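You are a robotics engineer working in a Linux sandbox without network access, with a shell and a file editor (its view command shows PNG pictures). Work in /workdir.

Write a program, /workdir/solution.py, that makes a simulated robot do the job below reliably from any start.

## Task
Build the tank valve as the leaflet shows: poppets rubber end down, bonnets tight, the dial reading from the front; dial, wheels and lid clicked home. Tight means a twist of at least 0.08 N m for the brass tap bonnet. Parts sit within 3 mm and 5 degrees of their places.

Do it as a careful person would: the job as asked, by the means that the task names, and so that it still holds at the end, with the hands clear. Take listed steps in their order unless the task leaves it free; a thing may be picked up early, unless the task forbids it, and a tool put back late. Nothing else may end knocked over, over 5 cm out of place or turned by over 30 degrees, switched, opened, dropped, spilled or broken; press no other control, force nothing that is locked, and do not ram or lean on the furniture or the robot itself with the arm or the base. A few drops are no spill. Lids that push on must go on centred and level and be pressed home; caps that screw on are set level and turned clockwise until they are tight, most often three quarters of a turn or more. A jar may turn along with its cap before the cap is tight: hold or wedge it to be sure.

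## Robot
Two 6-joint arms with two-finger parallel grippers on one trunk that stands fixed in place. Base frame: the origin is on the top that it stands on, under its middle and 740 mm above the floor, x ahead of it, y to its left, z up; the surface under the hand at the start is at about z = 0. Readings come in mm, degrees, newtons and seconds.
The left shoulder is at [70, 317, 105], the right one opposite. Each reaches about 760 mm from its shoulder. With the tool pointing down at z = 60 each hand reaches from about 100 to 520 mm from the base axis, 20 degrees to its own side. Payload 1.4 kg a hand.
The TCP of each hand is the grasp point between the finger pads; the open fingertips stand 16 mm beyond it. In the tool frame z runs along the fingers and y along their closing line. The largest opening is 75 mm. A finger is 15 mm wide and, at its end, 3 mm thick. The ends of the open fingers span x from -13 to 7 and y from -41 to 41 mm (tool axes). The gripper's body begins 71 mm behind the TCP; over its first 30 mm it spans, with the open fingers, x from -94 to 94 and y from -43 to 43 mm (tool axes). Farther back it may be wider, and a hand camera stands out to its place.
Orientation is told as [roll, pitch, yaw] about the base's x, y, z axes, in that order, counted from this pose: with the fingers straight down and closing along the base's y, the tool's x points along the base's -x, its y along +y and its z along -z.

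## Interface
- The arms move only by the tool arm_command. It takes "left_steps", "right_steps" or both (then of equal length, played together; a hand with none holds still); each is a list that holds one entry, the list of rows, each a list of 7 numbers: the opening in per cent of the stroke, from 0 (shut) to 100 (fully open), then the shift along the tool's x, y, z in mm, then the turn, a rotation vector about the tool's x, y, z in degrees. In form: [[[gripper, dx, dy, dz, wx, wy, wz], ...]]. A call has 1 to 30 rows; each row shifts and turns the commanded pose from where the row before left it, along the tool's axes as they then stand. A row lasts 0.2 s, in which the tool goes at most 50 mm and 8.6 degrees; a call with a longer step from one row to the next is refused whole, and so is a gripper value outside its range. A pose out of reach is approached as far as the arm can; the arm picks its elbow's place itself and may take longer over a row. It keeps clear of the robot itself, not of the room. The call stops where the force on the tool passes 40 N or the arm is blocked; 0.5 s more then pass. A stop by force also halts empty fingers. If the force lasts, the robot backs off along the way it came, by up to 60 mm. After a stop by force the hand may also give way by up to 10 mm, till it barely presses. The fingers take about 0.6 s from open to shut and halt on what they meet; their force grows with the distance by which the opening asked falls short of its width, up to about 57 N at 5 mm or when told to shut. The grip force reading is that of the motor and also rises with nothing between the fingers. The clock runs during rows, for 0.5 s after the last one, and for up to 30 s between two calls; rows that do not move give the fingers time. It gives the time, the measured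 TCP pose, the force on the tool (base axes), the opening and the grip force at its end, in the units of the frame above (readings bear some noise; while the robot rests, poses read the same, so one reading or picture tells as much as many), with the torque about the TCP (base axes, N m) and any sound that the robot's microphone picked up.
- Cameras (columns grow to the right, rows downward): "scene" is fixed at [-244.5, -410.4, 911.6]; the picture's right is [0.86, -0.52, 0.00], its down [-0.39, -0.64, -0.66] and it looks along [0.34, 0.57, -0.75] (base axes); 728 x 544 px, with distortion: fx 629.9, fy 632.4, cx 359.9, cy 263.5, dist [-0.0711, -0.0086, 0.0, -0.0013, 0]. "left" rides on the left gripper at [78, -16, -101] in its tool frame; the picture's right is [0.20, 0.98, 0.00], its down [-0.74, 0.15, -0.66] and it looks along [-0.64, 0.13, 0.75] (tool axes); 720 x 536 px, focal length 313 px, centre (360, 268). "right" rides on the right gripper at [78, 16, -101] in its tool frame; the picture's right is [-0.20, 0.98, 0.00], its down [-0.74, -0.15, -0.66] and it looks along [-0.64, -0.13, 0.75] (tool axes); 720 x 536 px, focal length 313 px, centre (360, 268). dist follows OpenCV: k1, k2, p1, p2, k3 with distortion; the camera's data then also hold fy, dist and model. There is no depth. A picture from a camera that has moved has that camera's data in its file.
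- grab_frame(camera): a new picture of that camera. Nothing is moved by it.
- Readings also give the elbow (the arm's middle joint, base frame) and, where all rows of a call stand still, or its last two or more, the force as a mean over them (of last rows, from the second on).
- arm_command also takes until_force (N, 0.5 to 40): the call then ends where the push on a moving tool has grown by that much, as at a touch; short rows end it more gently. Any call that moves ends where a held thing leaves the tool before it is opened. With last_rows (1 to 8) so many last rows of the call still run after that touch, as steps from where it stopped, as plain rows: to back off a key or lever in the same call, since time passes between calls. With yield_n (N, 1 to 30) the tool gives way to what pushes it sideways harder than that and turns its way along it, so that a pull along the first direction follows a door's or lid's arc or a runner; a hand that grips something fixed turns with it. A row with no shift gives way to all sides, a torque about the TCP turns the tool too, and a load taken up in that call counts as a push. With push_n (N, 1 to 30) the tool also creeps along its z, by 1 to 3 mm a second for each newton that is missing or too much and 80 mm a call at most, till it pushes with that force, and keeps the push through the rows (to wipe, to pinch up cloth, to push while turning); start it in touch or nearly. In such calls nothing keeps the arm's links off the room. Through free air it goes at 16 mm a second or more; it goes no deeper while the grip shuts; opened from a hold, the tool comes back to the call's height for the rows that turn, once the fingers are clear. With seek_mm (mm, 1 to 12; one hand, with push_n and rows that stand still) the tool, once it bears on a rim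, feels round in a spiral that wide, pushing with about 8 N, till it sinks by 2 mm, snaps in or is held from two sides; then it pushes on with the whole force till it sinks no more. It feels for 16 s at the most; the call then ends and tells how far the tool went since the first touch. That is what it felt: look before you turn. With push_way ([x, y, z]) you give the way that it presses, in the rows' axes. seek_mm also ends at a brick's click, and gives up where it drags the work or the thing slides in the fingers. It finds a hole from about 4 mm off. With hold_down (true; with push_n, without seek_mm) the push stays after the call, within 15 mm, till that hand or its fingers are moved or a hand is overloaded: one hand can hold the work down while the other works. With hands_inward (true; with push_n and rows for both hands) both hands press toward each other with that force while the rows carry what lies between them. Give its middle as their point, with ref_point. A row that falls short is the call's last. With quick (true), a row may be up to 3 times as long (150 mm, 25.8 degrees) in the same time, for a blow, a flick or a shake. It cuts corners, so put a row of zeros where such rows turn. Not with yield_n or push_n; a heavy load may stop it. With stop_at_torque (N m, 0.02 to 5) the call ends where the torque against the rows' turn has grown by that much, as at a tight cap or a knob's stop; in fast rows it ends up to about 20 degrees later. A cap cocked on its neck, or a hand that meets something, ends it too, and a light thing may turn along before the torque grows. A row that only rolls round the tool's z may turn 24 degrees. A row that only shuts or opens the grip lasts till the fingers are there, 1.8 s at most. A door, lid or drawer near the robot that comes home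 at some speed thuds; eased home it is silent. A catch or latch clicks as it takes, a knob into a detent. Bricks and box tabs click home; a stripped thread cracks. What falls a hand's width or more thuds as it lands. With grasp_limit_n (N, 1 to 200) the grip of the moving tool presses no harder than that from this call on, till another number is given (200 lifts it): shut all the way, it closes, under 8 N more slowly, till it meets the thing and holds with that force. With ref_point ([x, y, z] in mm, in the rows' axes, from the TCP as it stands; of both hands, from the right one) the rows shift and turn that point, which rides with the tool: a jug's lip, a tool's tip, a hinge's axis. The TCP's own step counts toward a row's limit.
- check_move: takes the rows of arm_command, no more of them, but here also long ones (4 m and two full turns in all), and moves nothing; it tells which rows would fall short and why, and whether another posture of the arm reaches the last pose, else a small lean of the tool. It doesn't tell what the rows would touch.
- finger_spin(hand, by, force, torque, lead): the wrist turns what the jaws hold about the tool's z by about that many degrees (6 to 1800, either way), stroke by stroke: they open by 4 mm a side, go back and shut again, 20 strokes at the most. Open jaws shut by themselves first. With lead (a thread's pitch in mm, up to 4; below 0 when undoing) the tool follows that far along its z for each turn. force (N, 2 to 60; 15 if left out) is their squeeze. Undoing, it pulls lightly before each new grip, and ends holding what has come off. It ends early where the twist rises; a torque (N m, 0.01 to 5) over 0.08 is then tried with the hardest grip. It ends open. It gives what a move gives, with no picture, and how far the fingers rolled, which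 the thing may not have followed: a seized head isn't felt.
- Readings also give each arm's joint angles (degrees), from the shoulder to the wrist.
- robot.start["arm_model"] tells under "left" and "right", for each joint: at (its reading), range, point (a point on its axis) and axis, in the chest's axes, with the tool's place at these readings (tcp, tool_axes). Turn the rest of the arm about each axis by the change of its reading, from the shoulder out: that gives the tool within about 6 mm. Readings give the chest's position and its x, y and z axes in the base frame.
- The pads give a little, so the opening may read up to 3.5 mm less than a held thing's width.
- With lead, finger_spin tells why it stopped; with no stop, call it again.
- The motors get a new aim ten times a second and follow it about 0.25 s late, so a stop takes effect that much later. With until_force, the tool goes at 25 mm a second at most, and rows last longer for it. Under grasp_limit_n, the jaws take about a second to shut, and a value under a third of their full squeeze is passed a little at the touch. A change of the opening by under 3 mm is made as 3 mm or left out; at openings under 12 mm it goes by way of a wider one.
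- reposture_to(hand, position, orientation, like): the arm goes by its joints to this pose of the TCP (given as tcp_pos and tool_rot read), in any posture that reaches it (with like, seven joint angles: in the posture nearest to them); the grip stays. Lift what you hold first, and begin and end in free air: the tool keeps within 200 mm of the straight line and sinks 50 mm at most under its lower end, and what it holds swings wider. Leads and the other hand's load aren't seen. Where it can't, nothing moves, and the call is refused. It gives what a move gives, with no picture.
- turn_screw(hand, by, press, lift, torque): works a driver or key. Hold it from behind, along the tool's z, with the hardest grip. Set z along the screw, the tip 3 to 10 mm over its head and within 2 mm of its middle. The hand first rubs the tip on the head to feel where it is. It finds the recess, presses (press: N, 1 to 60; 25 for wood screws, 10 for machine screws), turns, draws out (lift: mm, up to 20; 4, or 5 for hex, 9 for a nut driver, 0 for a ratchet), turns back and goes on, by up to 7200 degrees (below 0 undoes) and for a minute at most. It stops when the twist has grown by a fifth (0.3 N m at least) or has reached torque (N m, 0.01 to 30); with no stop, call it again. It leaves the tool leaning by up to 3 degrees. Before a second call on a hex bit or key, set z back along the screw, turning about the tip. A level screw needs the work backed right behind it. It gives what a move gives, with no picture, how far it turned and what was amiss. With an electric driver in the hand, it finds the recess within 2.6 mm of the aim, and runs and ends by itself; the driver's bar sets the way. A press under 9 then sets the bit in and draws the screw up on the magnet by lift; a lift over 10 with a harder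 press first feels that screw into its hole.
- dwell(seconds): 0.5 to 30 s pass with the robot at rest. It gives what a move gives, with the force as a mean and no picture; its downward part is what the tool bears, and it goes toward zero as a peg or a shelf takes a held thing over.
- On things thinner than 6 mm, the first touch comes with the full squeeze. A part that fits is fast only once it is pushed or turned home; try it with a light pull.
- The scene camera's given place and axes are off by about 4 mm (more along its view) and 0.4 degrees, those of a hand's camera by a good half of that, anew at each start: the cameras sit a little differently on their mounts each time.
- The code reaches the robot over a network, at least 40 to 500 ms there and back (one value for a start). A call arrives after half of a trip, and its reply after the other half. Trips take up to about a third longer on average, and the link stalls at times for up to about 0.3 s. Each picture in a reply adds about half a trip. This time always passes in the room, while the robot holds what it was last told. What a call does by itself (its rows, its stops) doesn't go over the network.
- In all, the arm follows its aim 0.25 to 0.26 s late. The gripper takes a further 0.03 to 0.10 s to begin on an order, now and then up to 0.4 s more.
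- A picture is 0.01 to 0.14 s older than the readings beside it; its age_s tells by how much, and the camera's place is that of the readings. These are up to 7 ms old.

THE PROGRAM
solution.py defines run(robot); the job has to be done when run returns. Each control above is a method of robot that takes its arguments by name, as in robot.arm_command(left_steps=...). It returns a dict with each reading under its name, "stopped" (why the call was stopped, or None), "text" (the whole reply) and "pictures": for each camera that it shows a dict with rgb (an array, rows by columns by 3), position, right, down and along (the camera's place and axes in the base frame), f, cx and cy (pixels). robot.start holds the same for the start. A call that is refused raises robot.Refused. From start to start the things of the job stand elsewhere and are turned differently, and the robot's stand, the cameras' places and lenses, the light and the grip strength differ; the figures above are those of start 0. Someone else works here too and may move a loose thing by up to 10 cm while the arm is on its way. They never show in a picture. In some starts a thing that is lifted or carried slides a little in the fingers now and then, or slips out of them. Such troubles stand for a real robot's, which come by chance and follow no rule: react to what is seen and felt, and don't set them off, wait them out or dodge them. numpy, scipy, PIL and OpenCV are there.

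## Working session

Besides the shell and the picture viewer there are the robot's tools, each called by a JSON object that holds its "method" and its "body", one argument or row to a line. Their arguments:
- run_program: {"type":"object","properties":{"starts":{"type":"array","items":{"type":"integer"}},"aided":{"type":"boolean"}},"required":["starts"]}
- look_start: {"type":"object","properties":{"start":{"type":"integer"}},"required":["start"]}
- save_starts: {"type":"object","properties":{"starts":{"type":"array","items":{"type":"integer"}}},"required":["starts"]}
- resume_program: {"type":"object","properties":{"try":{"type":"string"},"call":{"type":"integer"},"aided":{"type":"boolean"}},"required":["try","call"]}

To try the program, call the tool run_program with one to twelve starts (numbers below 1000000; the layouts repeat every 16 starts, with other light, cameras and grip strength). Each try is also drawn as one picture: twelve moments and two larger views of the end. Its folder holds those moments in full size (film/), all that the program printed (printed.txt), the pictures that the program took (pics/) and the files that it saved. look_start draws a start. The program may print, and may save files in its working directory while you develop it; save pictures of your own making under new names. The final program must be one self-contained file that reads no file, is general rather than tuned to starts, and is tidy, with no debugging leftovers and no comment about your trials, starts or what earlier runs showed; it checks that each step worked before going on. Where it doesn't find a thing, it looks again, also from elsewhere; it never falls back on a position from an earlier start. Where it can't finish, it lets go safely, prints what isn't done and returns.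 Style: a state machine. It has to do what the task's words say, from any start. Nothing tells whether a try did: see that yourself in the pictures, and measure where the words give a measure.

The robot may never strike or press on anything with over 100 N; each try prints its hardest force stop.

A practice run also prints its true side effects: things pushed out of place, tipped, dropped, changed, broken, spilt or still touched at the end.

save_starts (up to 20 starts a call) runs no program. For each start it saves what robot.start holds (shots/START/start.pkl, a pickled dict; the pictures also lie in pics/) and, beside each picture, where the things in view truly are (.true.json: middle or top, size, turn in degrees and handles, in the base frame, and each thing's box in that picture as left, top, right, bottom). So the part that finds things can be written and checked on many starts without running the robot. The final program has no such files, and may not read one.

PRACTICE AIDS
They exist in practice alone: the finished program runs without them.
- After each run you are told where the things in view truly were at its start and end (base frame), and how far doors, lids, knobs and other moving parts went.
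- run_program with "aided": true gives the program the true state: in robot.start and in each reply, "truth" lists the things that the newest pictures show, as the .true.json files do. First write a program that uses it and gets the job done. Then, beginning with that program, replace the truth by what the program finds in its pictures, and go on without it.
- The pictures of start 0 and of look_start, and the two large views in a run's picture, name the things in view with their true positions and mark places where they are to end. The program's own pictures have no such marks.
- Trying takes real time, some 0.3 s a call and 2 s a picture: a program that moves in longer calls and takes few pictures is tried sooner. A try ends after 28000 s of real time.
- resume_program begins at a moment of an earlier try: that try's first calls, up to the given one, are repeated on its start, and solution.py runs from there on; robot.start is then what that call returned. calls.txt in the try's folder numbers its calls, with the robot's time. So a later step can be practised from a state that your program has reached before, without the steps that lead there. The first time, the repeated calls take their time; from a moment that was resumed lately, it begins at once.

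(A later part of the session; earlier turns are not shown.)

```bash
cd /workdir && cat src/d_vision.py src/e_robot.py src/f_arm.py
```

```text
# --------------------------------------------------------------------------------------
# Pictures, and fitting a shape's edges to them.
# --------------------------------------------------------------------------------------

class View:
    """A picture with its lens, the camera's pose, and the things that block the sight."""

    def __init__(self, picture):
        self.rgb = np.asarray(picture["rgb"])
        self.image = cv2.GaussianBlur(self.rgb.astype(np.float32), (0, 0), 0.6)
        self.focal = np.array([picture["f"], picture.get("fy", picture["f"])], float)
        self.centre = np.array([picture["cx"], picture["cy"]], float)
        self.bend = np.asarray(picture.get("dist", np.zeros(5)), float)
        left, _, right = np.linalg.svd(np.c_[picture["right"], picture["down"], picture["along"]])
        self.camera = pose(picture["position"], left @ right)
        self.joints = None      # of the arm that took it
        self.hand = []          # what blocks the sight: (shape, pose in the camera's frame, margin)
        self.screens = []       # the same for things on the bench
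        self.maps = {}
        self.tones = None       # its colours as against those of the bench

    def pixels(self, points):
        """Where points given in the camera's frame fall."""
        plane = points[..., :2] / np.maximum(points[..., 2:], 1.0)
        if self.bend.any():
            k1, k2, p1, p2, k3 = self.bend
            x, y = plane[..., 0], plane[..., 1]
            r2 = np.minimum(x * x + y * y, 1.5)
            gain = 1 + r2 * (k1 + r2 * (k2 + r2 * k3))
            plane = np.stack([x * gain + 2 * p1 * x * y + p2 * (r2 + 2 * x * x),
                              y * gain + p1 * (r2 + 2 * y * y) + 2 * p2 * x * y], axis=-1)
        return plane * self.focal + self.centre

    def project(self, points):
        return self.pixels(carry(inverse(self.camera), points))

    def rays(self, pixels):
        matrix = np.array([[self.focal[0], 0, self.centre[0]],
                           [0, self.focal[1], self.centre[1]], [0, 0, 1]])
        plane = cv2.undistortPoints(np.reshape(pixels, (-1, 1, 2)).astype(float), matrix, self.bend)
        return np.c_[plane[:, 0], np.ones(len(plane))] @ self.camera[:3, :3].T

    def on_level(self, pixels, height):
        """Where the pixels' rays meet the level plane at a height."""
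        rays, eye = self.rays(pixels), self.camera[:3, 3]
        return eye + rays * (height - eye[2]) / np.minimum(rays[:, 2:], -1e-3)

    def inside(self, pixels, border=3):
        size = np.array(self.rgb.shape[1::-1])
        return ((pixels >= border) & (pixels <= size - 1 - border)).all(axis=-1)

    def shows(self, points):
        """Which points, given in the camera's frame, are in the picture and not blocked."""
        clear = self.inside(self.pixels(points)) & (points[:, 2] > 20)
        for shape, frame, margin in self.hand + self.screens:
            local = inverse(frame)
            clear[clear] = ~shape.hides(carry(local, points[clear]), local[:3, 3], margin)
        return clear

    def sample(self, pixels, image=None):
        image = self.image if image is None else image
        grid = pixels.reshape(len(pixels), -1, 2).astype(np.float32)
        values = cv2.remap(image, grid, None, cv2.INTER_LINEAR, borderMode=cv2.BORDER_REPLICATE)
        return values.reshape(pixels.shape[:-1] + image.shape[2:])

    def outline(self, shape, placed, gap=3.0):
        """The edge points of a shape (placed in the camera's frame), their pixels and normals."""
        eye = inverse(placed)[:3, 3]
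        scale = norm(eye - shape.middle) / self.focal[0]
        points, directions = shape.edges(eye, gap * scale)
        seen = self.shows(carry(placed, points))
        points, directions = points[seen], directions[seen]
        pixels = self.pixels(carry(placed, points))
        along = self.pixels(carry(placed, points + 0.1 * scale * directions)) - pixels
        keep = np.linalg.norm(along, axis=1) > 0.03
        return points[keep], pixels[keep], unit(along[keep]) @ np.array([[0, 1], [-1, 0]])

    def nearest_edges(self, pixels, normals, reach):
        """How far along each normal the likeliest edge lies, and its contrast."""
        offsets = np.arange(-reach - 1.5, reach + 1.6, 0.5)
        sideways = normals @ np.array([[0, 1], [-1, 0]])
        grid = (pixels[:, None, None] + offsets[:, None, None] * normals[:, None, None]
                + np.array([-1.4, 0, 1.4])[:, None] * sideways[:, None, None])
        profile = self.sample(grid).mean(axis=2)
        slope = np.linalg.norm(profile[:, 2:] - profile[:, :-2], axis=2)
        contrast = slope / np.sqrt(profile[:, 1:-1].mean(axis=2) + 15)
        before, here, after = slope[:, :-2], slope[:, 1:-1], slope[:, 2:]
        offsets, contrast = offsets[2:-2], contrast[:, 1:-1]
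        merit = np.where((here >= before) & (here > after), contrast, 0)
        merit = np.minimum(merit, 3.0) * np.exp(-0.5 * (offsets / (0.7 * reach)) ** 2)
        best = (np.arange(len(pixels)), merit.argmax(axis=1))
        bend = np.minimum(before[best] - 2 * here[best] + after[best], -1e-6)
        fine = np.clip(0.25 * (before[best] - after[best]) / bend, -0.25, 0.25)
        return offsets[best[1]] + fine, np.where(merit[best] > 0, contrast[best], 0)


@dataclass
class Fit:
    pose: np.ndarray
    quality: float              # share of the outline that has an edge on it
    points: int
    information: np.ndarray     # about a step in the shape's own frame, from the edges alone


def fit_shape(shape, start, sights, slack, reaches=(8, 5, 3, 2, 1.5), gap=3.0):
    """Move a shape from a first pose until its edges lie on those in the pictures.

    sights: pairs of a view and its camera's pose. slack: how far the pose may be expected
    to be from the first one, as six numbers in the shape's frame or as their covariance.
    """
    slack = np.asarray(slack, float)
    prior = np.diag(slack ** -2.0) if slack.ndim == 1 else np.linalg.inv(slack)
    current = start
    for reach in reaches:
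        slopes, misses, contrasts = [], [], []
        for view, camera in sights:
            placed = inverse(camera) @ current
            points, pixels, normals = view.outline(shape, placed, gap)
            if len(points) < 4:
                continue
            miss, contrast = view.nearest_edges(pixels, normals, reach)
            slopes.append(np.stack([
                np.sum((view.pixels(carry(placed @ from_step(step), points)) - pixels) * normals, 1)
                for step in 0.01 * np.eye(6)], axis=1) / 0.01)
            misses.append(miss)
            contrasts.append(contrast)
        if sum(map(len, misses)) < 12:
            return Fit(start, 0.0, 0, np.zeros((6, 6)))
        slope, miss, contrast = np.vstack(slopes), np.concatenate(misses), np.concatenate(contrasts)
        trust = np.clip((contrast - 0.2) / 0.8, 0, 1) / 0.9 ** 2
        step, away = np.zeros(6), to_step(inverse(start) @ current)
        for width in np.linspace(1.0, 0.3, 6) * reach:
            weight = trust / (1 + ((miss - slope @ step) / width) ** 2) ** 2
            information = slope.T @ (slope * weight[:, None])
            step = np.linalg.solve(information + prior, slope.T @ (weight * miss) - prior @ away)
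        current = current @ from_step(step)
    on_edge = np.clip((contrast - 0.2) / 0.4, 0, 1) * np.exp(-0.5 * ((miss - slope @ step) / 0.8) ** 2)
    return Fit(current, float(on_edge.mean()), len(miss), information)


def edge_maps(view, spread):
    """For eight directions of the normal: how clear an edge lies near each pixel."""
    if spread not in view.maps:
        image = cv2.GaussianBlur(view.image, (0, 0), 0.7)
        scale = 1 / np.sqrt(image.mean(axis=2) + 15)
        dx, dy = (cv2.Sobel(image, cv2.CV_32F, *order, scale=0.125) for order in ((1, 0), (0, 1)))
        xx, xy, yy = (np.sum(a * b, axis=2) * scale ** 2 for a, b in ((dx, dx), (dx, dy), (dy, dy)))
        strength = np.clip((np.sqrt(xx + yy) - 0.12) / 0.6, 0, 1)
        kernel = cv2.getStructuringElement(cv2.MORPH_ELLIPSE, (2 * spread + 1,) * 2)
        maps = []
        for angle in np.arange(8) * np.pi / 8:
            c, s = math.cos(angle), math.sin(angle)
            share = (c * c * xx + 2 * c * s * xy + s * s * yy) / (xx + yy + 1e-9)
            plain = cv2.dilate((strength * share ** 3).astype(np.float32), kernel)
            maps.append(cv2.GaussianBlur(plain, (0, 0), 0.5 * spread + 0.3))
        view.maps[spread] = np.array(maps)
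    return view.maps[spread]


def search_shape(view, shape, poses, shifts, keep=3, spread=2):
    """Try a shape at the poses, each with every shift, and return the best few as (score, pose)."""
    maps, to_camera, found = edge_maps(view, spread), inverse(view.camera), []
    height, width = maps.shape[1:]
    moves = shifts @ to_camera[:3, :3].T
    for start in poses:
        points, _, normals = view.outline(shape, to_camera @ start, gap=5.0)
        if len(points) < 10:
            continue
        thin = slice(None, None, 1 + len(points) // 200)
        points, normals = points[thin], normals[thin]
        bins = np.round(np.arctan2(normals[:, 1], normals[:, 0]) * 8 / np.pi).astype(int) % 8
        pixels = np.round(view.pixels(carry(to_camera @ start, points) + moves[:, None])).astype(int)
        scores = maps[bins, np.clip(pixels[..., 1], 0, height - 1),
                      np.clip(pixels[..., 0], 0, width - 1)].mean(axis=1)
        found.append((float(scores.max()), shifted(start, shifts[scores.argmax()])))
    return sorted(found, key=lambda item: -item[0])[:keep]


def level_shifts(reach, step, heights=(0.0,)):
    span = np.arange(-(reach // step), reach // step + 1) * step
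    return np.array([(x, y, z) for x in span for y in span for z in heights
                     if math.hypot(x, y) <= reach + 1e-6], float)


# --------------------------------------------------------------------------------------
# The robot's build. side is +1 for the right arm and -1 for the left one. Joint angles are
# rows of six; most functions take many rows at once.
# --------------------------------------------------------------------------------------

JOINT_LOW = np.array([-148.0, -88, 17, -88, 2, -118])
JOINT_HIGH = np.array([173.0, 118, 175, 88, 178, 118])
HOME = np.array([0.0, 25, 73, 82, 90, 0])
UPPER_ARM, FOREARM, FOREARM_RISE, WRIST_LINK = 264.0, 245.0, 60.0, 74.0
SHOULDER = np.array([20.0, 0.0, 105.0])
WRIST_TO_TOOL = pose(rotation=rot_y(90)) @ pose((44.0, 0.0, 166.3))
STROKE = 75.0

# Sections of a finger: z in the tool's frame, x of its back edge, and its thickness.
FINGER = np.array([(16, -7, 3), (-12, -28, 8), (-35, -52, 17), (-55, -75, 25.5), (-71, -92, 26)])
FINGER_FRONT = 6.5
# The edges of the right hand's shut fingers that its camera sees: outer outline, inner back edge.
FINGER_EDGES = {
    -1: ([(6.28, -2.64, 13.12), (6.31, -6.54, -11.27), (6.37, -22.6, -50.12), (5.44, -23.43, -68.53)],
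         [(-6.78, 0.66, 14.82), (-50.16, -2.11, -33.59)]),
    1: ([(5.59, 3.99, 12.46), (6.43, 8.01, -13.4), (6.26, 25.44, -54.92), (6.3, 25.35, -62.9)],
        [(1.79, -0.97, 11.15), (-65.59, 3.54, -44.4)])}


def hinges(axis, angles):
    """Poses that turn about one of the axes."""
    angles = np.radians(angles)
    frames = np.tile(np.eye(4), (len(angles), 1, 1))
    i, j = (axis + 1) % 3, (axis + 2) % 3
    frames[:, i, i] = frames[:, j, j] = np.cos(angles)
    frames[:, j, i] = np.sin(angles)
    frames[:, i, j] = -frames[:, j, i]
    return frames


def foot(side):
    return pose((60.0, -300.0 * side, 0.0))


def links(side, joints):
    """The poses of upper arm, forearm, wrist link, roll motor and tool."""
    q = np.atleast_2d(joints).T
    upper = foot(side) @ hinges(2, side * q[0]) @ pose(SHOULDER) @ hinges(1, q[1])
    fore = upper @ pose((0, 0, UPPER_ARM)) @ hinges(1, q[2] - 90)
    wrist = fore @ pose((FOREARM, 0, FOREARM_RISE)) @ hinges(1, q[3])
    motor = wrist @ pose((WRIST_LINK, 0, 0)) @ hinges(2, side * (90 - q[4]))
    return upper, fore, wrist, motor, motor @ hinges(0, side * q[5]) @ WRIST_TO_TOOL


def solve_joints(side, tools):
    """The joint angles that give the tool's poses; NaN where the arm is too short."""
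    wrist = inverse(foot(side)) @ np.reshape(tools, (-1, 4, 4)) @ inverse(WRIST_TO_TOOL)
    swing = np.degrees(np.arctan2(wrist[:, 1, 3], wrist[:, 0, 3]))
    m = pose(-SHOULDER) @ hinges(2, -swing) @ wrist
    pitch = np.arctan2(-m[:, 2, 0], m[:, 0, 0])
    out, up = m[:, 0, 3] - WRIST_LINK * np.cos(pitch), m[:, 2, 3] + WRIST_LINK * np.sin(pitch)
    span, lower = np.hypot(out, up), math.hypot(FOREARM, FOREARM_RISE)
    with np.errstate(invalid="ignore"):
        lean = np.arctan2(out, up) - np.arccos((UPPER_ARM ** 2 + span ** 2 - lower ** 2)
                                               / (2 * UPPER_ARM * span))
        bend = math.atan2(FOREARM_RISE, FOREARM) + np.arccos(
            (span ** 2 - UPPER_ARM ** 2 - lower ** 2) / (2 * UPPER_ARM * lower))
    sway, roll = np.arcsin(np.clip(m[:, 1, 0], -1, 1)), np.arctan2(-m[:, 1, 2], m[:, 1, 1])
    return np.c_[side * swing, np.degrees(np.c_[lean, bend, pitch + np.pi / 2 - lean - bend,
                                                np.pi / 2 - side * sway, side * roll])]


def sag(joints):
    """By how much the joints give under the arm's weight, beyond what their motors tell."""
    q = np.radians(np.atleast_2d(joints).T)
    pitch, none = q[1] + q[2] + q[3] - np.pi / 2, np.zeros_like(q[0])
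    return np.c_[none, 0.3 * np.sin(q[1]), none, 0.56 * np.cos(pitch),
                 0.53 * np.sin(pitch) * np.cos(q[4]), none]


def joint_room(joints):
    """How far the joints are from their nearest limit."""
    return np.nan_to_num(np.minimum(joints - JOINT_LOW, JOINT_HIGH - joints).min(axis=-1), nan=-90)


def camera_mount(side):
    along, right = unit([-0.6435, -0.1325 * side, 0.754]), np.array([-0.2035 * side, 0.979, 0])
    right = unit(right - along * (along @ right))
    return pose((78, 16 * side, -101), np.c_[right, np.cross(along, right), along])


def finger_edges(side, width):
    lines = [(np.array(line) + (0, sign * width / 2, 0)) * (1, side, 1)
             for sign, pair in FINGER_EDGES.items() for line in pair]
    legs = [line[i:i + 2] for line in lines for i in range(len(line) - 1)]
    return Shape([box(-1, 1, -1, 1, -21, -20, drawn="")], legs)


@functools.lru_cache(maxsize=None)
def gripper_shape(width):
    """What the gripper hides from its camera."""
    solids = [box(-92, 12, -66, 66, -101, -71)]
    for sign in (-1, 1):
        cuts = [rectangle(back, FINGER_FRONT, sign * width / 2, sign * (width / 2 + thickness), z)
                for z, back, thickness in FINGER]
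        solids += [Solid(*pair) for pair in zip(cuts, cuts[1:])]
    return Shape(solids)


@functools.lru_cache(maxsize=None)
def gripper_balls(side, width):
    """Balls (x, y, z, radius) that fill the gripper, in the tool's frame."""
    balls = []
    for z in (14.5, 8, 1, -7, -15, -25, -37, -52, -66):
        back, thickness = (np.interp(-z, -FINGER[:, 0], FINGER[:, k]) for k in (1, 2))
        radius = thickness / 2
        count = math.ceil((FINGER_FRONT - back - thickness) / max(5, 1.3 * radius)) + 1
        balls += [(x, sign * (width / 2 + radius), z, radius) for sign in (-1, 1)
                  for x in np.linspace(back + radius, FINGER_FRONT - radius, count)]
    balls += [(-87, y, -60, 7) for y in np.linspace(-43, 43, 7)]
    balls += [(x, y, -86, 16) for x in (-78, -55, -30, -6) for y in (-30, 0, 30)]
    balls += [(-44, 0, z, 33) for z in (-115, -145, -170)]
    balls += [(x, 0.2 * x * side, -109, 6) for x in (0, 15, 30, 45, 60)]
    cube = [(x, y, z) for x in (-6, 6) for y in (-6, 6) for z in (-18, -6)]
    balls += [(*point, 8) for point in carry(camera_mount(side), cube)]
    return np.array(balls, float)


LINK_BALLS = [np.array(balls, float) for balls in (
    [(0, 0, z, 45) for z in range(0, 265, 53)],
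    [(x, 0, FOREARM_RISE, 38) for x in range(20, 246, 45)],
    [(35, 0, 0, 36), (WRIST_LINK, 0, 68, 42)],
    [(0, 0, 0, 36)])]


def place_balls(frames, balls):
    """The balls carried by each of the frames: an array of frames by balls by four."""
    centres = balls[:, :3] @ frames[:, :3, :3].transpose(0, 2, 1) + frames[:, None, :3, 3]
    return np.concatenate([centres, np.broadcast_to(balls[:, 3:], centres.shape[:2] + (1,))], axis=2)


# --------------------------------------------------------------------------------------
# One arm: its calls to the robot, and the errors of its readings.
# --------------------------------------------------------------------------------------

class Setback(Exception):
    """A step did not go as planned."""


@dataclass
class Load:
    thing: Thing
    grip: Grip
    pose: np.ndarray    # in the tool's frame
    width: float        # what the opening read when it was taken


class Arm:
    """Poses are true ones unless they are called readings. joints are what the motors tell."""

    def __init__(self, robot, name):
        self.robot, self.name = robot, name
        self.side = 1 if name == "right" else -1
        self.clicked = False    # whether a click was heard since this was last cleared
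        self.note(robot.start)
        self.opening = STROKE
        self.offsets, self.mount, self.stand = np.zeros(6), camera_mount(self.side), np.eye(4)
        self.sightings = []     # of the valve: joints, the camera in the valve's frame, weights
        self.tcp_seen = None    # in the camera's frame
        self.load = None

    def note(self, reply):
        rotation = Rotation.from_euler("xyz", reply[self.name + "_tool_rot"], degrees=True)
        self.reading = pose(reply[self.name + "_tcp_pos"], rotation.as_matrix() @ DOWNWARD)
        self.joints = np.delete(np.array(reply[self.name + "_joint angles"], float), 2)
        finer = solve_joints(self.side, self.reading)[0]
        if np.abs(finer - self.joints).max() < 1:
            self.joints = finer
        self.width = float(reply[self.name + "_grip_width"])
        self.force = np.array(reply[self.name + "_contact_force"], float)
        self.told = reply.get("text", "")
        self.clicked |= "snap" in self.told or "click" in self.told

    def frames(self, joints):
        joints = joints + self.offsets
        return [self.stand @ frame for frame in links(self.side, joints + sag(joints))]

    def joints_for(self, tools):
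        joints = solve_joints(self.side, inverse(self.stand) @ np.asarray(tools))
        return joints - sag(joints) - self.offsets

    @property
    def tool(self):
        return self.frames(self.joints)[-1][0]

    @property
    def camera(self):
        return self.tool @ self.mount

    @property
    def slipped(self):
        return self.width < self.load.width - max(2.0, 0.2 * self.load.width)

    def look(self):
        view = View(self.robot.grab_frame(camera=self.name)["pictures"][self.name])
        view.camera, view.joints = self.camera, self.joints
        if self.load:
            self.load.thing.pose = self.tool @ self.load.pose
        view.hand = [(gripper_shape(round(self.width)), inverse(self.mount), 1.5)]
        return view

    # Calibration ----------------------------------------------------------------------

    def find_fingers(self):
        """See where the camera sits on the hand, from the outline of the open fingers."""
        view, nominal = self.look(), camera_mount(self.side)
        view.camera, view.hand = nominal, []
        shape = finger_edges(self.side, self.width)
        depths = [pose(nominal[:3, 2] * depth) for depth in range(-9, 10, 2)]
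        (_, start), = search_shape(view, shape, depths, level_shifts(6, 0.6) @ nominal[:3, :3].T, 1)
        fit = fit_shape(shape, start, [(view, nominal)], [5, 5, 5, .1, .1, .1], (4, 3, 2, 1.5))
        if fit.quality > 0.55:
            self.tcp_seen = carry(inverse(nominal), fit.pose[:3, 3])
        return self.tcp_seen is not None

    def assume(self, errors, tilt):
        """Take on errors of the joints' zeros, the camera's mount and the foot. The foot's shift
        is told by the error that it leaves at the home pose, where the readings are about true."""
        self.offsets, self.mount = errors[:6], camera_mount(self.side) @ from_step(errors[6:12])
        self.stand = pose(rotation=turn(np.r_[tilt + errors[15:17], 0]))
        home = links(self.side, HOME)[-1][0, :3, 3] + errors[12:15]
        self.stand = shifted(self.stand, home - self.frames(HOME)[-1][0, :3, 3])

    def misses(self, valve):
        """What the arm's errors leave unexplained of all that its camera saw, in spreads."""
        found = [] if self.tcp_seen is None else (inverse(self.mount)[:3, 3] - self.tcp_seen) / 0.25
        if not self.sightings:
            return found
        joints, seen, weights = map(np.array, zip(*self.sightings))
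        off = seen @ np.linalg.inv(self.frames(joints)[-1] @ self.mount) @ valve
        steps = np.c_[off[:, :3, 3], Rotation.from_matrix(off[:, :3, :3]).as_rotvec(degrees=True)]
        return np.r_[found, np.einsum("nij,nj->ni", weights, steps).ravel()]

    # Moves ----------------------------------------------------------------------------

    def send(self, readings, **options):
        """Command the poses, one a row. Returns why the robot stopped early, if it did."""
        rows = [[100 * self.opening / STROKE] + to_step(inverse(before) @ after).round(3).tolist()
                for before, after in zip([self.reading] + readings, readings)]
        for part in np.array_split(rows, math.ceil(len(rows) / 30)):
            reply = self.robot.arm_command(**{self.name + "_steps": [part.tolist()]}, **options)
            self.note(reply)
            if reply["stopped"]:
                break
        if self.load and self.slipped:
            raise Setback(f"the {self.load.thing.kind.name} has slipped out of the fingers")
        return reply["stopped"]

    def follow(self, waypoints):
        """Go through rows of joint angles, evenly in between, and ease in and out."""
        path = joint_path([self.joints, *waypoints], 1.0)
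        tools = links(self.side, path)[-1]
        turns = np.einsum("nij,nij->n", tools[1:, :3, :3], tools[:-1, :3, :3])
        effort = np.maximum(np.linalg.norm(np.diff(tools[:, :3, 3], axis=0), axis=1) / 40,
                            np.degrees(np.arccos(np.clip((turns - 1) / 2, -1, 1))) / 7.5)
        effort = np.r_[0, np.cumsum(effort + 1e-6)] * (1.6 if self.load else 1.0)
        paces = np.r_[0.4, 0.7, np.ones(max(0, math.ceil(effort[-1] - 1.9))), 0.55, 0.25]
        marks = np.cumsum(paces) / paces.sum() * effort[-1]
        rows = np.stack([np.interp(marks, effort, column) for column in path.T], axis=1)
        return self.send(list(links(self.side, rows)[-1]))

    def reaches(self, tool):
        return joint_room(self.joints_for(tool))[0] > 0

    def glide(self, tool, pace=15.0, **options):
        """Go straight to a pose, by so many mm a row."""
        if not self.reaches(tool):
            raise Setback(f"the {self.name} arm cannot reach that pose")
        step = to_step(inverse(self.reading) @ links(self.side, self.joints_for(tool))[-1][0])
        count = max(1, math.ceil(max(norm(step[:3]) / pace, norm(step[3:]) / 5)))
        return self.send([self.reading @ from_step(step * k / count) for k in range(1, count + 1)],
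                         **options)

    def settle(self, tool, point, within, tries=5):
        """Correct the hand's pose until a point of it is where it would be with the tool at that pose."""
        for _ in range(tries):
            if norm((carry(tool, point) - carry(self.tool, point)) * (1, 1, 0.3)) < within:
                break
            self.glide(tool)

    def rise(self, height, pace=8.0):
        """Go straight up, as far as the arm reaches."""
        while height > 3 and not self.reaches(raised(self.tool, height)):
            height -= 3
        if height > 3:
            self.glide(raised(self.tool, height), pace)

    def set_fingers(self, opening, **options):
        self.opening = float(np.clip(opening, 0, STROKE))
        return self.send([self.reading] * 3, **options)

    def relax(self):
        """Give way to the force on the hand, so that it does not spring when it lets go."""
        for _ in range(3):
            if norm(self.force) > 4.5:
                self.glide(shifted(self.tool, self.force / 2.5), 3)

    def press(self, force):
        """Press straight down with a force and ease off again."""
        self.glide(raised(self.tool, -10 - force * 0.7), 2.5, until_force=force)
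        self.relax()

    def spin(self, angle, torque, lead):
        """Screw down what is between the fingers. Returns whether the torque was reached."""
        self.note(self.robot.finger_spin(hand=self.name, by=angle, force=20, torque=torque, lead=lead))
        self.opening = self.width
        return "rose to the torque" in self.told


class Calibration:
    """The errors of both arms and the valve's place, as all sights of the valve show them."""

    ARM_SPREAD = [1.5, 1.5, 1.5, 4, 3, 4, 2, 2, 4, .3, .3, .3, 1.5, 1.5, 1.5, .25, .25]
    SPREAD = np.array([12, 12, 1.5, 1, 1.2] + 2 * ARM_SPREAD)      # valve, tilt, arms

    def __init__(self, arms, valve):
        self.arms, self.valve, self.first_pose = arms, valve, valve.pose
        self.errors = np.zeros(len(self.SPREAD))

    def misses(self, errors):
        self.valve.pose = self.first_pose @ flat(errors[0], errors[1], 0, errors[2])
        for arm, own in zip(self.arms, errors[5:].reshape(2, -1)):
            arm.assume(own, errors[3:5])
        return np.concatenate([errors / self.SPREAD] + [arm.misses(self.valve.pose) for arm in self.arms])

    def add(self, arm, view, fit):
        spread = np.linalg.inv(fit.information + 1e-4 * np.eye(6)) + np.diag([.2] * 3 + [.01] * 3)
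        arm.sightings.append((view.joints, inverse(fit.pose) @ view.camera,
                              np.linalg.cholesky(np.linalg.inv(spread)).T))
        self.errors = least_squares(self.misses, self.errors, loss="soft_l1", f_scale=2.0,
                                    x_scale=self.SPREAD, ftol=1e-3).x
        self.misses(self.errors)


def joint_path(waypoints, spacing):
    """Rows of joint angles along straight legs, at most a spacing apart."""
    legs = [np.linspace(a, b, math.ceil(np.abs(b - a).max() / spacing) + 1)[1:]
            for a, b in zip(waypoints, waypoints[1:])]
    return np.vstack([waypoints[0], *legs, waypoints[-1]])
```

```bash
cd /workdir && cat src/g_bench.py src/h_find.py
```

```text
# --------------------------------------------------------------------------------------
# What stands on the bench, and ways for the arms that keep clear of it.
# --------------------------------------------------------------------------------------

PARKED = np.array([0.0, -20, 58, 80, 90, 0])
TALLEST_PART, SMALL_PART = 80.0, 45.0
BENCH_LOW, BENCH_HIGH = (-380.0, -770.0), (440.0, 680.0)    # from the valve; walls are behind and to the right
FAR = 60.0      # gaps wider than this are not told apart


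def ball_gaps(balls, others):
    """For each row of balls, the least gap to the others (one set, or a set for each row)."""
    spans = np.linalg.norm(balls[:, :, None, :3] - others[..., None, :, :3], axis=-1)
    return (spans - balls[:, :, None, 3] - others[..., None, :, 3]).min(axis=(1, 2))


class Bench:
    def __init__(self, arms):
        self.arms = arms
        self.things = [Thing(STAND, np.eye(4), seated=True)]
        self.valve = None
        self.ground = []        # places where things have stood
        self.dice = np.random.default_rng(0)

    def find(self, kind, seated=False):
        return [thing for thing in self.things if thing.kind is kind and thing.seated == seated]

    def missing(self):
        return [kind for kind, count in LOOSE_THINGS.items()
                if sum(thing.kind is kind for thing in self.things) < count]

    @property
    def unseen_height(self):
        """Up to here things may stand that are not known."""
        return TALLEST_PART if HOUSING in self.missing() else SMALL_PART

    def base(self, step):
        return self.find(step.base, seated=True)[0]

    def within(self, points):
        """Which points lie where loose things can be: on the bench, and not behind the leaflet."""
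        places = carry(inverse(self.valve.pose), points)[..., :2]
        inside = ((places - 10 > BENCH_LOW) & (places + 10 < BENCH_HIGH)).all(axis=-1)
        for leaflet in self.find(LEAFLET, seated=True):
            x, y, _ = np.moveaxis(carry(inverse(leaflet.pose), points), -1, 0)
            inside &= (x < -95) | (np.abs(y) > 205)
        return inside

    def floor(self, points):
        """The height of the bench, or of the known things on it, under each point."""
        places = np.reshape(points, (-1, 3)) * (1, 1, 0)
        heights = np.zeros(len(places))
        for thing in self.things:
            if thing.kind not in (STAND, LEAFLET) and (thing.seated or thing.kind is BLOCK):
                local, shape = inverse(thing.pose), thing.kind.shape
                near = np.flatnonzero(np.linalg.norm((places - thing.middle)[:, :2], axis=1) < shape.radius)
                for solid in shape.solids:
                    shares = solid.crossing(carry(local, places[near]), carry(local, thing.middle + UP * 1e5), 0.0)
                    heights[near] = np.maximum(heights[near], shares * 1e5)
        return heights.reshape(np.shape(points)[:-1])

    def carries(self, support, thing):
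        """Whether a thing lies on the valve or the block, or against it."""
        return (support.seated and support.kind is not LEAFLET or support.kind is BLOCK) and support.kind.shape.distance(
            carry(inverse(support.pose), thing.middle[None]))[0] < thing.kind.shape.radius

    def gap(self, point, skip=()):
        return self.gaps(np.r_[point, 0][None], skip)

    def free_spots(self, thing, count=14):
        """Places with room for a thing, within the stretch of bench that things were seen on."""
        anchors = [self.valve.pose[:2, 3]] + [foot(arm.side)[:2, 3] for arm in self.arms]
        outline = ConvexHull(np.array(self.ground + anchors)).equations
        spots = np.array([(x, y, 20.0) for x in range(120, 520, 30) for y in range(-510, 511, 30)])
        spots = spots[(spots[:, :2] @ outline[:, :2].T + outline[:, 2]).max(axis=1) < 0]
        room = np.min([other.kind.shape.distance(carry(inverse(other.pose), spots))
                       for other in self.things if other is not thing], axis=0)
        room -= norm(thing.kind.shape.size[:2]) / 2
        found = []
        for index in np.argsort(-room):
            if room[index] > 20 and all(norm(spots[index, :2] - spot) > 65 for spot in found):
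                found.append(spots[index, :2])
        return found[:count]

    def gaps(self, balls, skip=()):
        """For each row of balls, the least gap to the things and to the walls."""
        centres, radii = balls[..., :3].reshape(-1, 3), balls[..., 3].ravel()
        gaps = np.full(len(centres), FAR)
        if self.valve:
            x, y, _ = carry(inverse(self.valve.pose), centres).T
            gaps = np.minimum(gaps, np.minimum(BENCH_HIGH[0] - x, y - BENCH_LOW[1]) - radii)
        for thing in self.things:
            if thing in skip:
                continue
            shape, local = thing.kind.shape, carry(inverse(thing.pose), centres)
            near = np.flatnonzero(shape.box_distance(local) - radii < np.minimum(gaps, FAR / 2))
            if len(near):
                gaps[near] = np.minimum(gaps[near], shape.distance(local[near]) - radii[near])
        return gaps.reshape(balls.shape[:-1]).min(axis=-1)

    def room(self, arm, joints, width, skip=(), load=None, alone=False):
        """For each row of joint angles: the arm's gap to things, and its height over the bench.

        alone: reckon with the other arm parked, wherever it is now.
        """
        *body, tools = arm.frames(joints)
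        hand = gripper_balls(arm.side, round(width))
        if load:
            shape, skip = load.thing.kind.shape, [load.thing]
            dots, _ = shape.dots(shape.radius / 3)
            hand = np.vstack([hand, np.c_[carry(load.pose, dots), np.full(len(dots), 2.0)]])
        hand = place_balls(tools, hand)
        body = [place_balls(frames, balls) for frames, balls in zip(body, LINK_BALLS)]
        moving = np.concatenate([hand] + body[1:], axis=1)
        coarse = moving[:, (moving[0, :, 3] > 7) | (np.arange(moving.shape[1]) % 5 == 0)]
        other = next(each for each in self.arms if each is not arm)
        *others, other_tool = other.frames(PARKED if alone else other.joints)
        other_hand = gripper_balls(other.side, round(other.width))
        standing = np.vstack([place_balls(f, balls)[0] for f, balls in zip(others, LINK_BALLS)]
                             + [place_balls(other_tool, other_hand[other_hand[:, 3] > 12][::2])[0]])
        gaps = [self.gaps(moving, skip), ball_gaps(coarse, standing),
                ball_gaps(hand[:, hand[0, :, 3] > 7], body[0])]
        return np.min(gaps, axis=0), (moving[..., 2] - moving[..., 3]).min(axis=1)

    def risen(self, arm, joints, height):
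        """Joint angles that lift the tool to a height, leaning outward as far as that takes."""
        tool = arm.frames(joints)[-1][0]
        if tool[2, 3] >= height:
            return joints
        outward = unit((tool[:3, 3] - foot(arm.side)[:3, 3]) * (1, 1, 0))
        options = arm.joints_for([
            pose(np.r_[tool[:2, 3], height] - outward * pull, turn(np.cross(outward, UP) * lean) @ tool[:3, :3])
            for lean in range(0, 70, 6) for pull in (0, 30, 70)])
        options = options[joint_room(options) > 3]
        return options[np.abs(options - joints).sum(axis=1).argmin()] if len(options) else joints

    def usual_routes(self, arm, goal):
        """Lists of waypoints to a goal: straight, by way of greater heights, and with the arm folded."""
        routes = [[goal]]
        for height in (120, 160, 210, 270):
            first, last = self.risen(arm, arm.joints, height), self.risen(arm, goal, height)
            routes += [[first, goal], [last, goal], [first, last, goal]]
        for share in (0.3, 0.6, 1.0):
            fold = share * np.array([0, 1, 1, 1, 0.5, 0])
            routes.append([first, first + (PARKED - first) * fold, last + (PARKED - last) * fold, last, goal])
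        return routes

    def detour(self, start, goal, free):
        """Waypoints round what is in the way, from random trees that grow from both ends till they meet."""
        trees = [[[start]], [[goal]]]
        lowest, highest = np.min([start, goal, PARKED], axis=0) - 15, np.max([start, goal, PARKED], axis=0) + 15
        for count in range(300):
            target = np.clip(self.dice.uniform(lowest - count / 4, highest + count / 4), JOINT_LOW + 8, JOINT_HIGH - 8)
            for tree in trees[::1 if count % 2 else -1]:
                chain = tree[np.abs([chain[-1] - target for chain in tree]).sum(axis=1).argmin()]
                path = joint_path([chain[-1], target], 2.5)
                clear = np.r_[free(path), False].argmin()
                target = target if clear == len(path) else path[int(0.8 * clear)]
                tree.append(chain + [target])
            if clear == len(path):
                points, route = trees[0][-1] + trees[1][-1][::-1], [start]
                while route[-1] is not goal:
                    route.append(next((point for point in points[:0:-1]
                                       if free(joint_path([route[-1], point], 2.5)).all()), goal))
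                return route[1:]
        return [goal]

    def route(self, arm, goal):
        """Waypoints from where the arm is to the goal, with as much room as is to be had."""
        def room(path):
            gap, height = self.room(arm, path, max(arm.width, arm.opening), load=arm.load)
            return np.minimum(gap, height - self.unseen_height), height

        def cost(route):
            gap, height = room(joint_path([arm.joints, *route], 2.5))
            lowness = np.maximum(1 - height / TALLEST_PART, 0) * 25
            costs = np.maximum(1 - gap / wanted, 0) ** 2 * 45 + (height / 12 if arm.load else lowness)
            return route_length(arm.joints, route) + costs.sum() if gap.min() > least else math.inf

        wanted = 15 if len(arm.sightings) > 2 else 40
        least = min(wanted / 3, room(np.array([arm.joints, goal]))[0].min() - 1.5)
        best = min(self.usual_routes(arm, goal), key=cost)
        if cost(best) == math.inf:
            best = min((self.detour(arm.joints, goal, lambda path: room(path)[0] > least + margin)
                        for margin in (0.2, 0.2, 1.0)), key=cost)
        return best if cost(best) < math.inf else None

    def travel(self, arm, goal):
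        def short_by():
            step = to_step(inverse(arm.tool) @ arm.frames(goal)[-1][0])
            return max(norm(step[:3]), 2 * norm(step[3:]))

        if short_by() < 5:
            return
        waypoints = self.route(arm, goal) if joint_room(goal) > 0 else None
        if waypoints is None:
            raise Setback(f"there is no clear way for the {arm.name} arm")
        stopped = arm.follow(waypoints)
        if stopped or short_by() > 15:
            raise Setback(f"the {arm.name} arm did not arrive ({stopped})")

    def vantages(self, arm, target, distances, count=1500, room=25.0, alone=False):
        """Rows of joint angles from which the camera looks down on a point, past the fingers."""
        draw = lambda low, high: self.dice.uniform(low, high, count)
        bearing = heading(target - foot(arm.side)[:3, 3])
        tools = (hinges(2, bearing + draw(-30, 30)) @ hinges(1, -draw(-15, 85))
                 @ hinges(0, draw(-40, 40)) @ hinges(2, draw(-115, 115)) @ pose(rotation=DOWNWARD))
        rays = unit(np.c_[draw(-0.15, 0.15), draw(-0.5, -0.38), np.ones(count)])
        spots = carry(arm.mount, rays * draw(*distances)[:, None])
        tools[:, :3, 3] = target - np.einsum("nij,nj->ni", tools[:, :3, :3], spots)
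        joints = arm.joints_for(tools)
        steep = unit((tools @ arm.mount)[:, :3, 3] - target)[:, 2] > 0.55
        joints = joints[steep & (joint_room(joints) > 6)][:120]
        if not len(joints):
            return joints
        gap, height = self.room(arm, joints, max(arm.width, arm.opening), alone=alone)
        return joints[(gap > room) & (height > self.unseen_height + room)]


def route_length(start, waypoints):
    legs = np.abs(np.diff([start, *waypoints], axis=0)) * (1.3, 1.3, 1, 0.7, 0.7, 0.7)
    return float(np.linalg.norm(legs, axis=1).sum())


# --------------------------------------------------------------------------------------
# Finding things in pictures.
# --------------------------------------------------------------------------------------

GOOD_FIT, POOR_FIT = 0.6, 0.4


def peaks(scores, count, apart_by):
    """The rows and columns of the highest values that lie some cells apart."""
    scores, found = scores.astype(np.float32), []
    for _ in range(count):
        row, column = np.unravel_index(scores.argmax(), scores.shape)
        found.append((row, column))
        cv2.circle(scores, (int(column), int(row)), apart_by, float(scores.min()), -1)
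    return found


def find_valve(view, leeway=(12, 12, 8, 1, 1, 6)):
    """The best fit of the valve: first its red tank, then all its edges."""
    cell = 8
    grid = np.stack(np.meshgrid(np.arange(-200, 900, cell), np.arange(-900, 900, cell), [35.0]), -1)[:, :, 0]
    pixels = view.project(grid)
    colour = np.log(view.sample(pixels) + 5)
    redness = np.clip((colour[..., 0] - colour[..., 1] - 1.5 * np.abs(colour[..., 1] - colour[..., 2] - 0.1)) / 0.5, 0, 1)
    redness *= view.inside(pixels)
    offsets = np.arange(-16, 17) * cell
    radius = np.hypot(*np.meshgrid(offsets, offsets))
    kernel = 1.0 * ((radius > 60) & (radius < 100)) - 0.7 * ((radius > 108) & (radius < 128))
    fits = []
    for spot in peaks(cv2.filter2D(redness.astype(np.float32), -1, kernel), 2, 15):
        poses = [flat(*grid[spot][:2], 0, yaw) for yaw in range(0, 360, 10)]
        for _, start in search_shape(view, VALVE.shape, poses, level_shifts(27, 3), keep=6, spread=1):
            fits.append(fit_shape(VALVE.shape, start, [(view, view.camera)], leeway, (3, 2, 1.5), 2.0))
    return max(fits, key=lambda fit: fit.quality, default=Fit(np.eye(4), 0.0, 0, np.zeros((6, 6))))


def find_leaflet(view, valve):
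    """The best fit of the leaflet, which stands behind the valve and faces it."""
    shifts = np.array([(x, y, 0) for x in range(-110, 111, 6) for y in range(-300, 301, 6)], float)
    poses = [valve @ flat(290, 0, 0, yaw) for yaw in np.arange(-40, 41, 2.5)]
    found = search_shape(view, LEAFLET.shape, poses, shifts @ valve[:3, :3].T, keep=4)
    fits = [fit_shape(LEAFLET.shape, start, [(view, view.camera)], (10, 10, 4, 0.7, 0.7, 3), (5, 3, 2))
            for _, start in found]
    return max(fits, key=lambda fit: fit.quality, default=Fit(np.eye(4), 0.0, 0, np.zeros((6, 6))))


def see_valve(view, shape, expected, search):
    """Fit the valve near where it is expected; if need be, search widely around there."""
    sight, leeway = [(view, view.camera)], (20, 20, 20, 6, 6, 6)
    fit = fit_shape(shape, expected, sight, leeway, (6, 4, 3, 2, 1.5))
    if search and fit.quality < 0.65:
        middle = carry(expected, (0, 0, 55))
        ray = middle - view.camera[:3, 3]
        poses = [pose(middle, turn(unit(ray) * roll)) @ pose(-middle) @ expected for roll in range(-9, 10, 3)]
        across = np.linalg.svd(ray[None])[2][[1, 2, 0]]
        shifts = level_shifts(0.2, 0.009, (-0.08, -0.04, 0, 0.04, 0.08)) @ across * norm(ray)
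        for _, start in search_shape(view, shape, poses, shifts, keep=3, spread=3):
            other = fit_shape(shape, start, sight, leeway, (8, 6, 4, 3, 2, 1.5))
            fit = max(fit, other, key=lambda each: each.quality)
    return fit


def read_dial(view, seen):
    """The dial's pose with its x toward the top of its scale, or None if the scale is not to be seen."""
    angles = np.arange(-180, 180, 2.0)
    points = carry(inverse(view.camera) @ seen, ring(11.5, 14.9, corners=len(angles), phase=-180))
    shown = view.shows(points)
    if shown.mean() < 0.6 or seen[2, 2] < 0.8:
        return None
    colours = view.sample(view.pixels(points)[:, None])[:, 0]
    tint = np.log(colours[:, 0] + 10) - np.log(colours[:, 1] + 10)
    turns = np.arange(-180, 180, 0.5)
    at = wrap(angles[shown] - turns[:, None])
    scales = np.interp(at, (-92, -86, 51, 57, 86, 92), (0, -0.6, -0.6, 1, 1, 0))
    matches = unit(scales - scales.mean(axis=1, keepdims=True)) @ unit(tint[shown] - tint[shown].mean())
    return seen @ flat(0, 0, 0, turns[matches.argmax()]) if matches.max() > 0.8 else None


def at_rest(kind, seen):
    """The pose near a seen one in which a thing stands or lies level, or None if it leans."""
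    rest, seen = max(itertools.product(kind.rests, seen @ kind.turns),
                     key=lambda pair: round(pair[0][2, :3] @ pair[1][2, :3], 6))
    if angle_between(rest[2, :3], seen[2, :3]) > 11:
        return None
    level = flat(0, 0, 0, yaw_of(seen @ inverse(rest))) @ rest
    shift = carry(seen, kind.shape.middle) - carry(level, kind.shape.middle)
    return shifted(level, shift * (1, 1, abs(shift[2]) > 5))


def first_of(*poses):
    return next(each for each in poses if each is not None)


def nearest_turn(kind, seen, expected):
    """Of the poses that look like the seen one, that which is turned most like the expected one."""
    seen = max(seen @ kind.turns, key=lambda each: np.sum(each[:3, :3] * expected[:3, :3]))
    return seen if kind.period else seen @ flat(0, 0, 0, yaw_of(inverse(seen) @ expected))


class Eyes:
    """Fits things to pictures, minding what else is known to stand in the way."""

    def __init__(self, bench):
        self.bench = bench

    def screen(self, view, thing):
        eye, to_camera = view.camera[:3, 3], inverse(view.camera)
        cone = lambda each: math.degrees(math.asin(min(1, (each.kind.shape.radius + 10) / norm(each.middle - eye))))
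        view.screens = [(other.kind.shape, to_camera @ other.pose, 0.8) for other in self.bench.things
                        if other is not thing
                        and angle_between(other.middle - eye, thing.middle - eye) < cone(other) + cone(thing)]

    def fit(self, thing, views, start, slack, reaches=(5, 3, 2, 1.5)):
        for view in views:
            self.screen(view, thing)
        return fit_shape(thing.kind.shape, start, [(view, view.camera) for view in views], slack, reaches,
                         gap=2.0 if thing.kind.shape.radius < 40 else 3.0)

    def fit_resting(self, thing, views, start, leaning=False):
        """Fit a thing that rests on something level, or that leans anyhow."""
        middle = inverse(start) @ pose(carry(start, thing.kind.shape.middle))
        spin = 0.1 if thing.kind.period == 0 and abs(start[2, 2]) > 0.99 else 6
        return self.fit(thing, views, start, slack_about(middle, (3, 3, 3, 6, 6, 6) if leaning else (3, 3, 1, 0.4, 0.4, spin)))

    def fit_seated(self, thing, view):
        """Fit a part where it was put in, unless it is seen clearly better higher up or lower down."""
        kind, leeway = thing.kind, (0.7, 0.7, 3, 2, 2, 4)
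        turns = [thing.pose @ flat(0, 0, 0, yaw) for yaw in (range(0, kind.period, 6) if 0 < kind.period < 90 else [0])]
        self.screen(view, thing)
        best = (-1.0, None)
        for heights, odds in ((range(-2, 3), 1.0), (range(-6, 25), 0.9)):
            for _, start in search_shape(view, kind.shape, turns, np.outer(heights, UP), keep=2):
                fit = self.fit(thing, [view], start, leeway)
                best = max(best, (odds * fit.quality, fit), key=lambda each: each[0])
        return best[1] or Fit(thing.pose, 0.0, 0, np.zeros((6, 6)))

    def check_load(self, arm, view):
        """See how the held thing sits in the fingers."""
        load = arm.load
        thing, tool, spot = load.thing, arm.tool, load.grip.spot
        fit = self.fit(thing, [view], thing.pose, slack_about(spot, (0.5, 0.5, 0.5, 0.5, 1.5, 0.5)))
        if fit.quality < GOOD_FIT or norm(carry(fit.pose, spot[:3, 3]) - carry(thing.pose, spot[:3, 3])) > 1:
            loose = slack_about(spot, (2, 0.7, 4, 1, 8, 1))
            slides = np.array([(x, 0, z) for x in range(-6, 7) for z in range(-4, 12)], float) @ tool[:3, :3].T
            poses = [thing.pose @ spot @ pose(rotation=rot_y(tilt)) @ inverse(spot) for tilt in range(-24, 25, 6)]
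            starts = [fit.pose] + [start for _, start in search_shape(view, thing.kind.shape, poses, slides)]
            other = max((self.fit(thing, [view], start, loose) for start in starts), key=lambda each: each.quality)
            fit = other if other.quality > fit.quality + 0.03 else fit
        if fit.quality > POOR_FIT:
            thing.pose, load.pose = fit.pose, inverse(tool) @ fit.pose
        return fit
```

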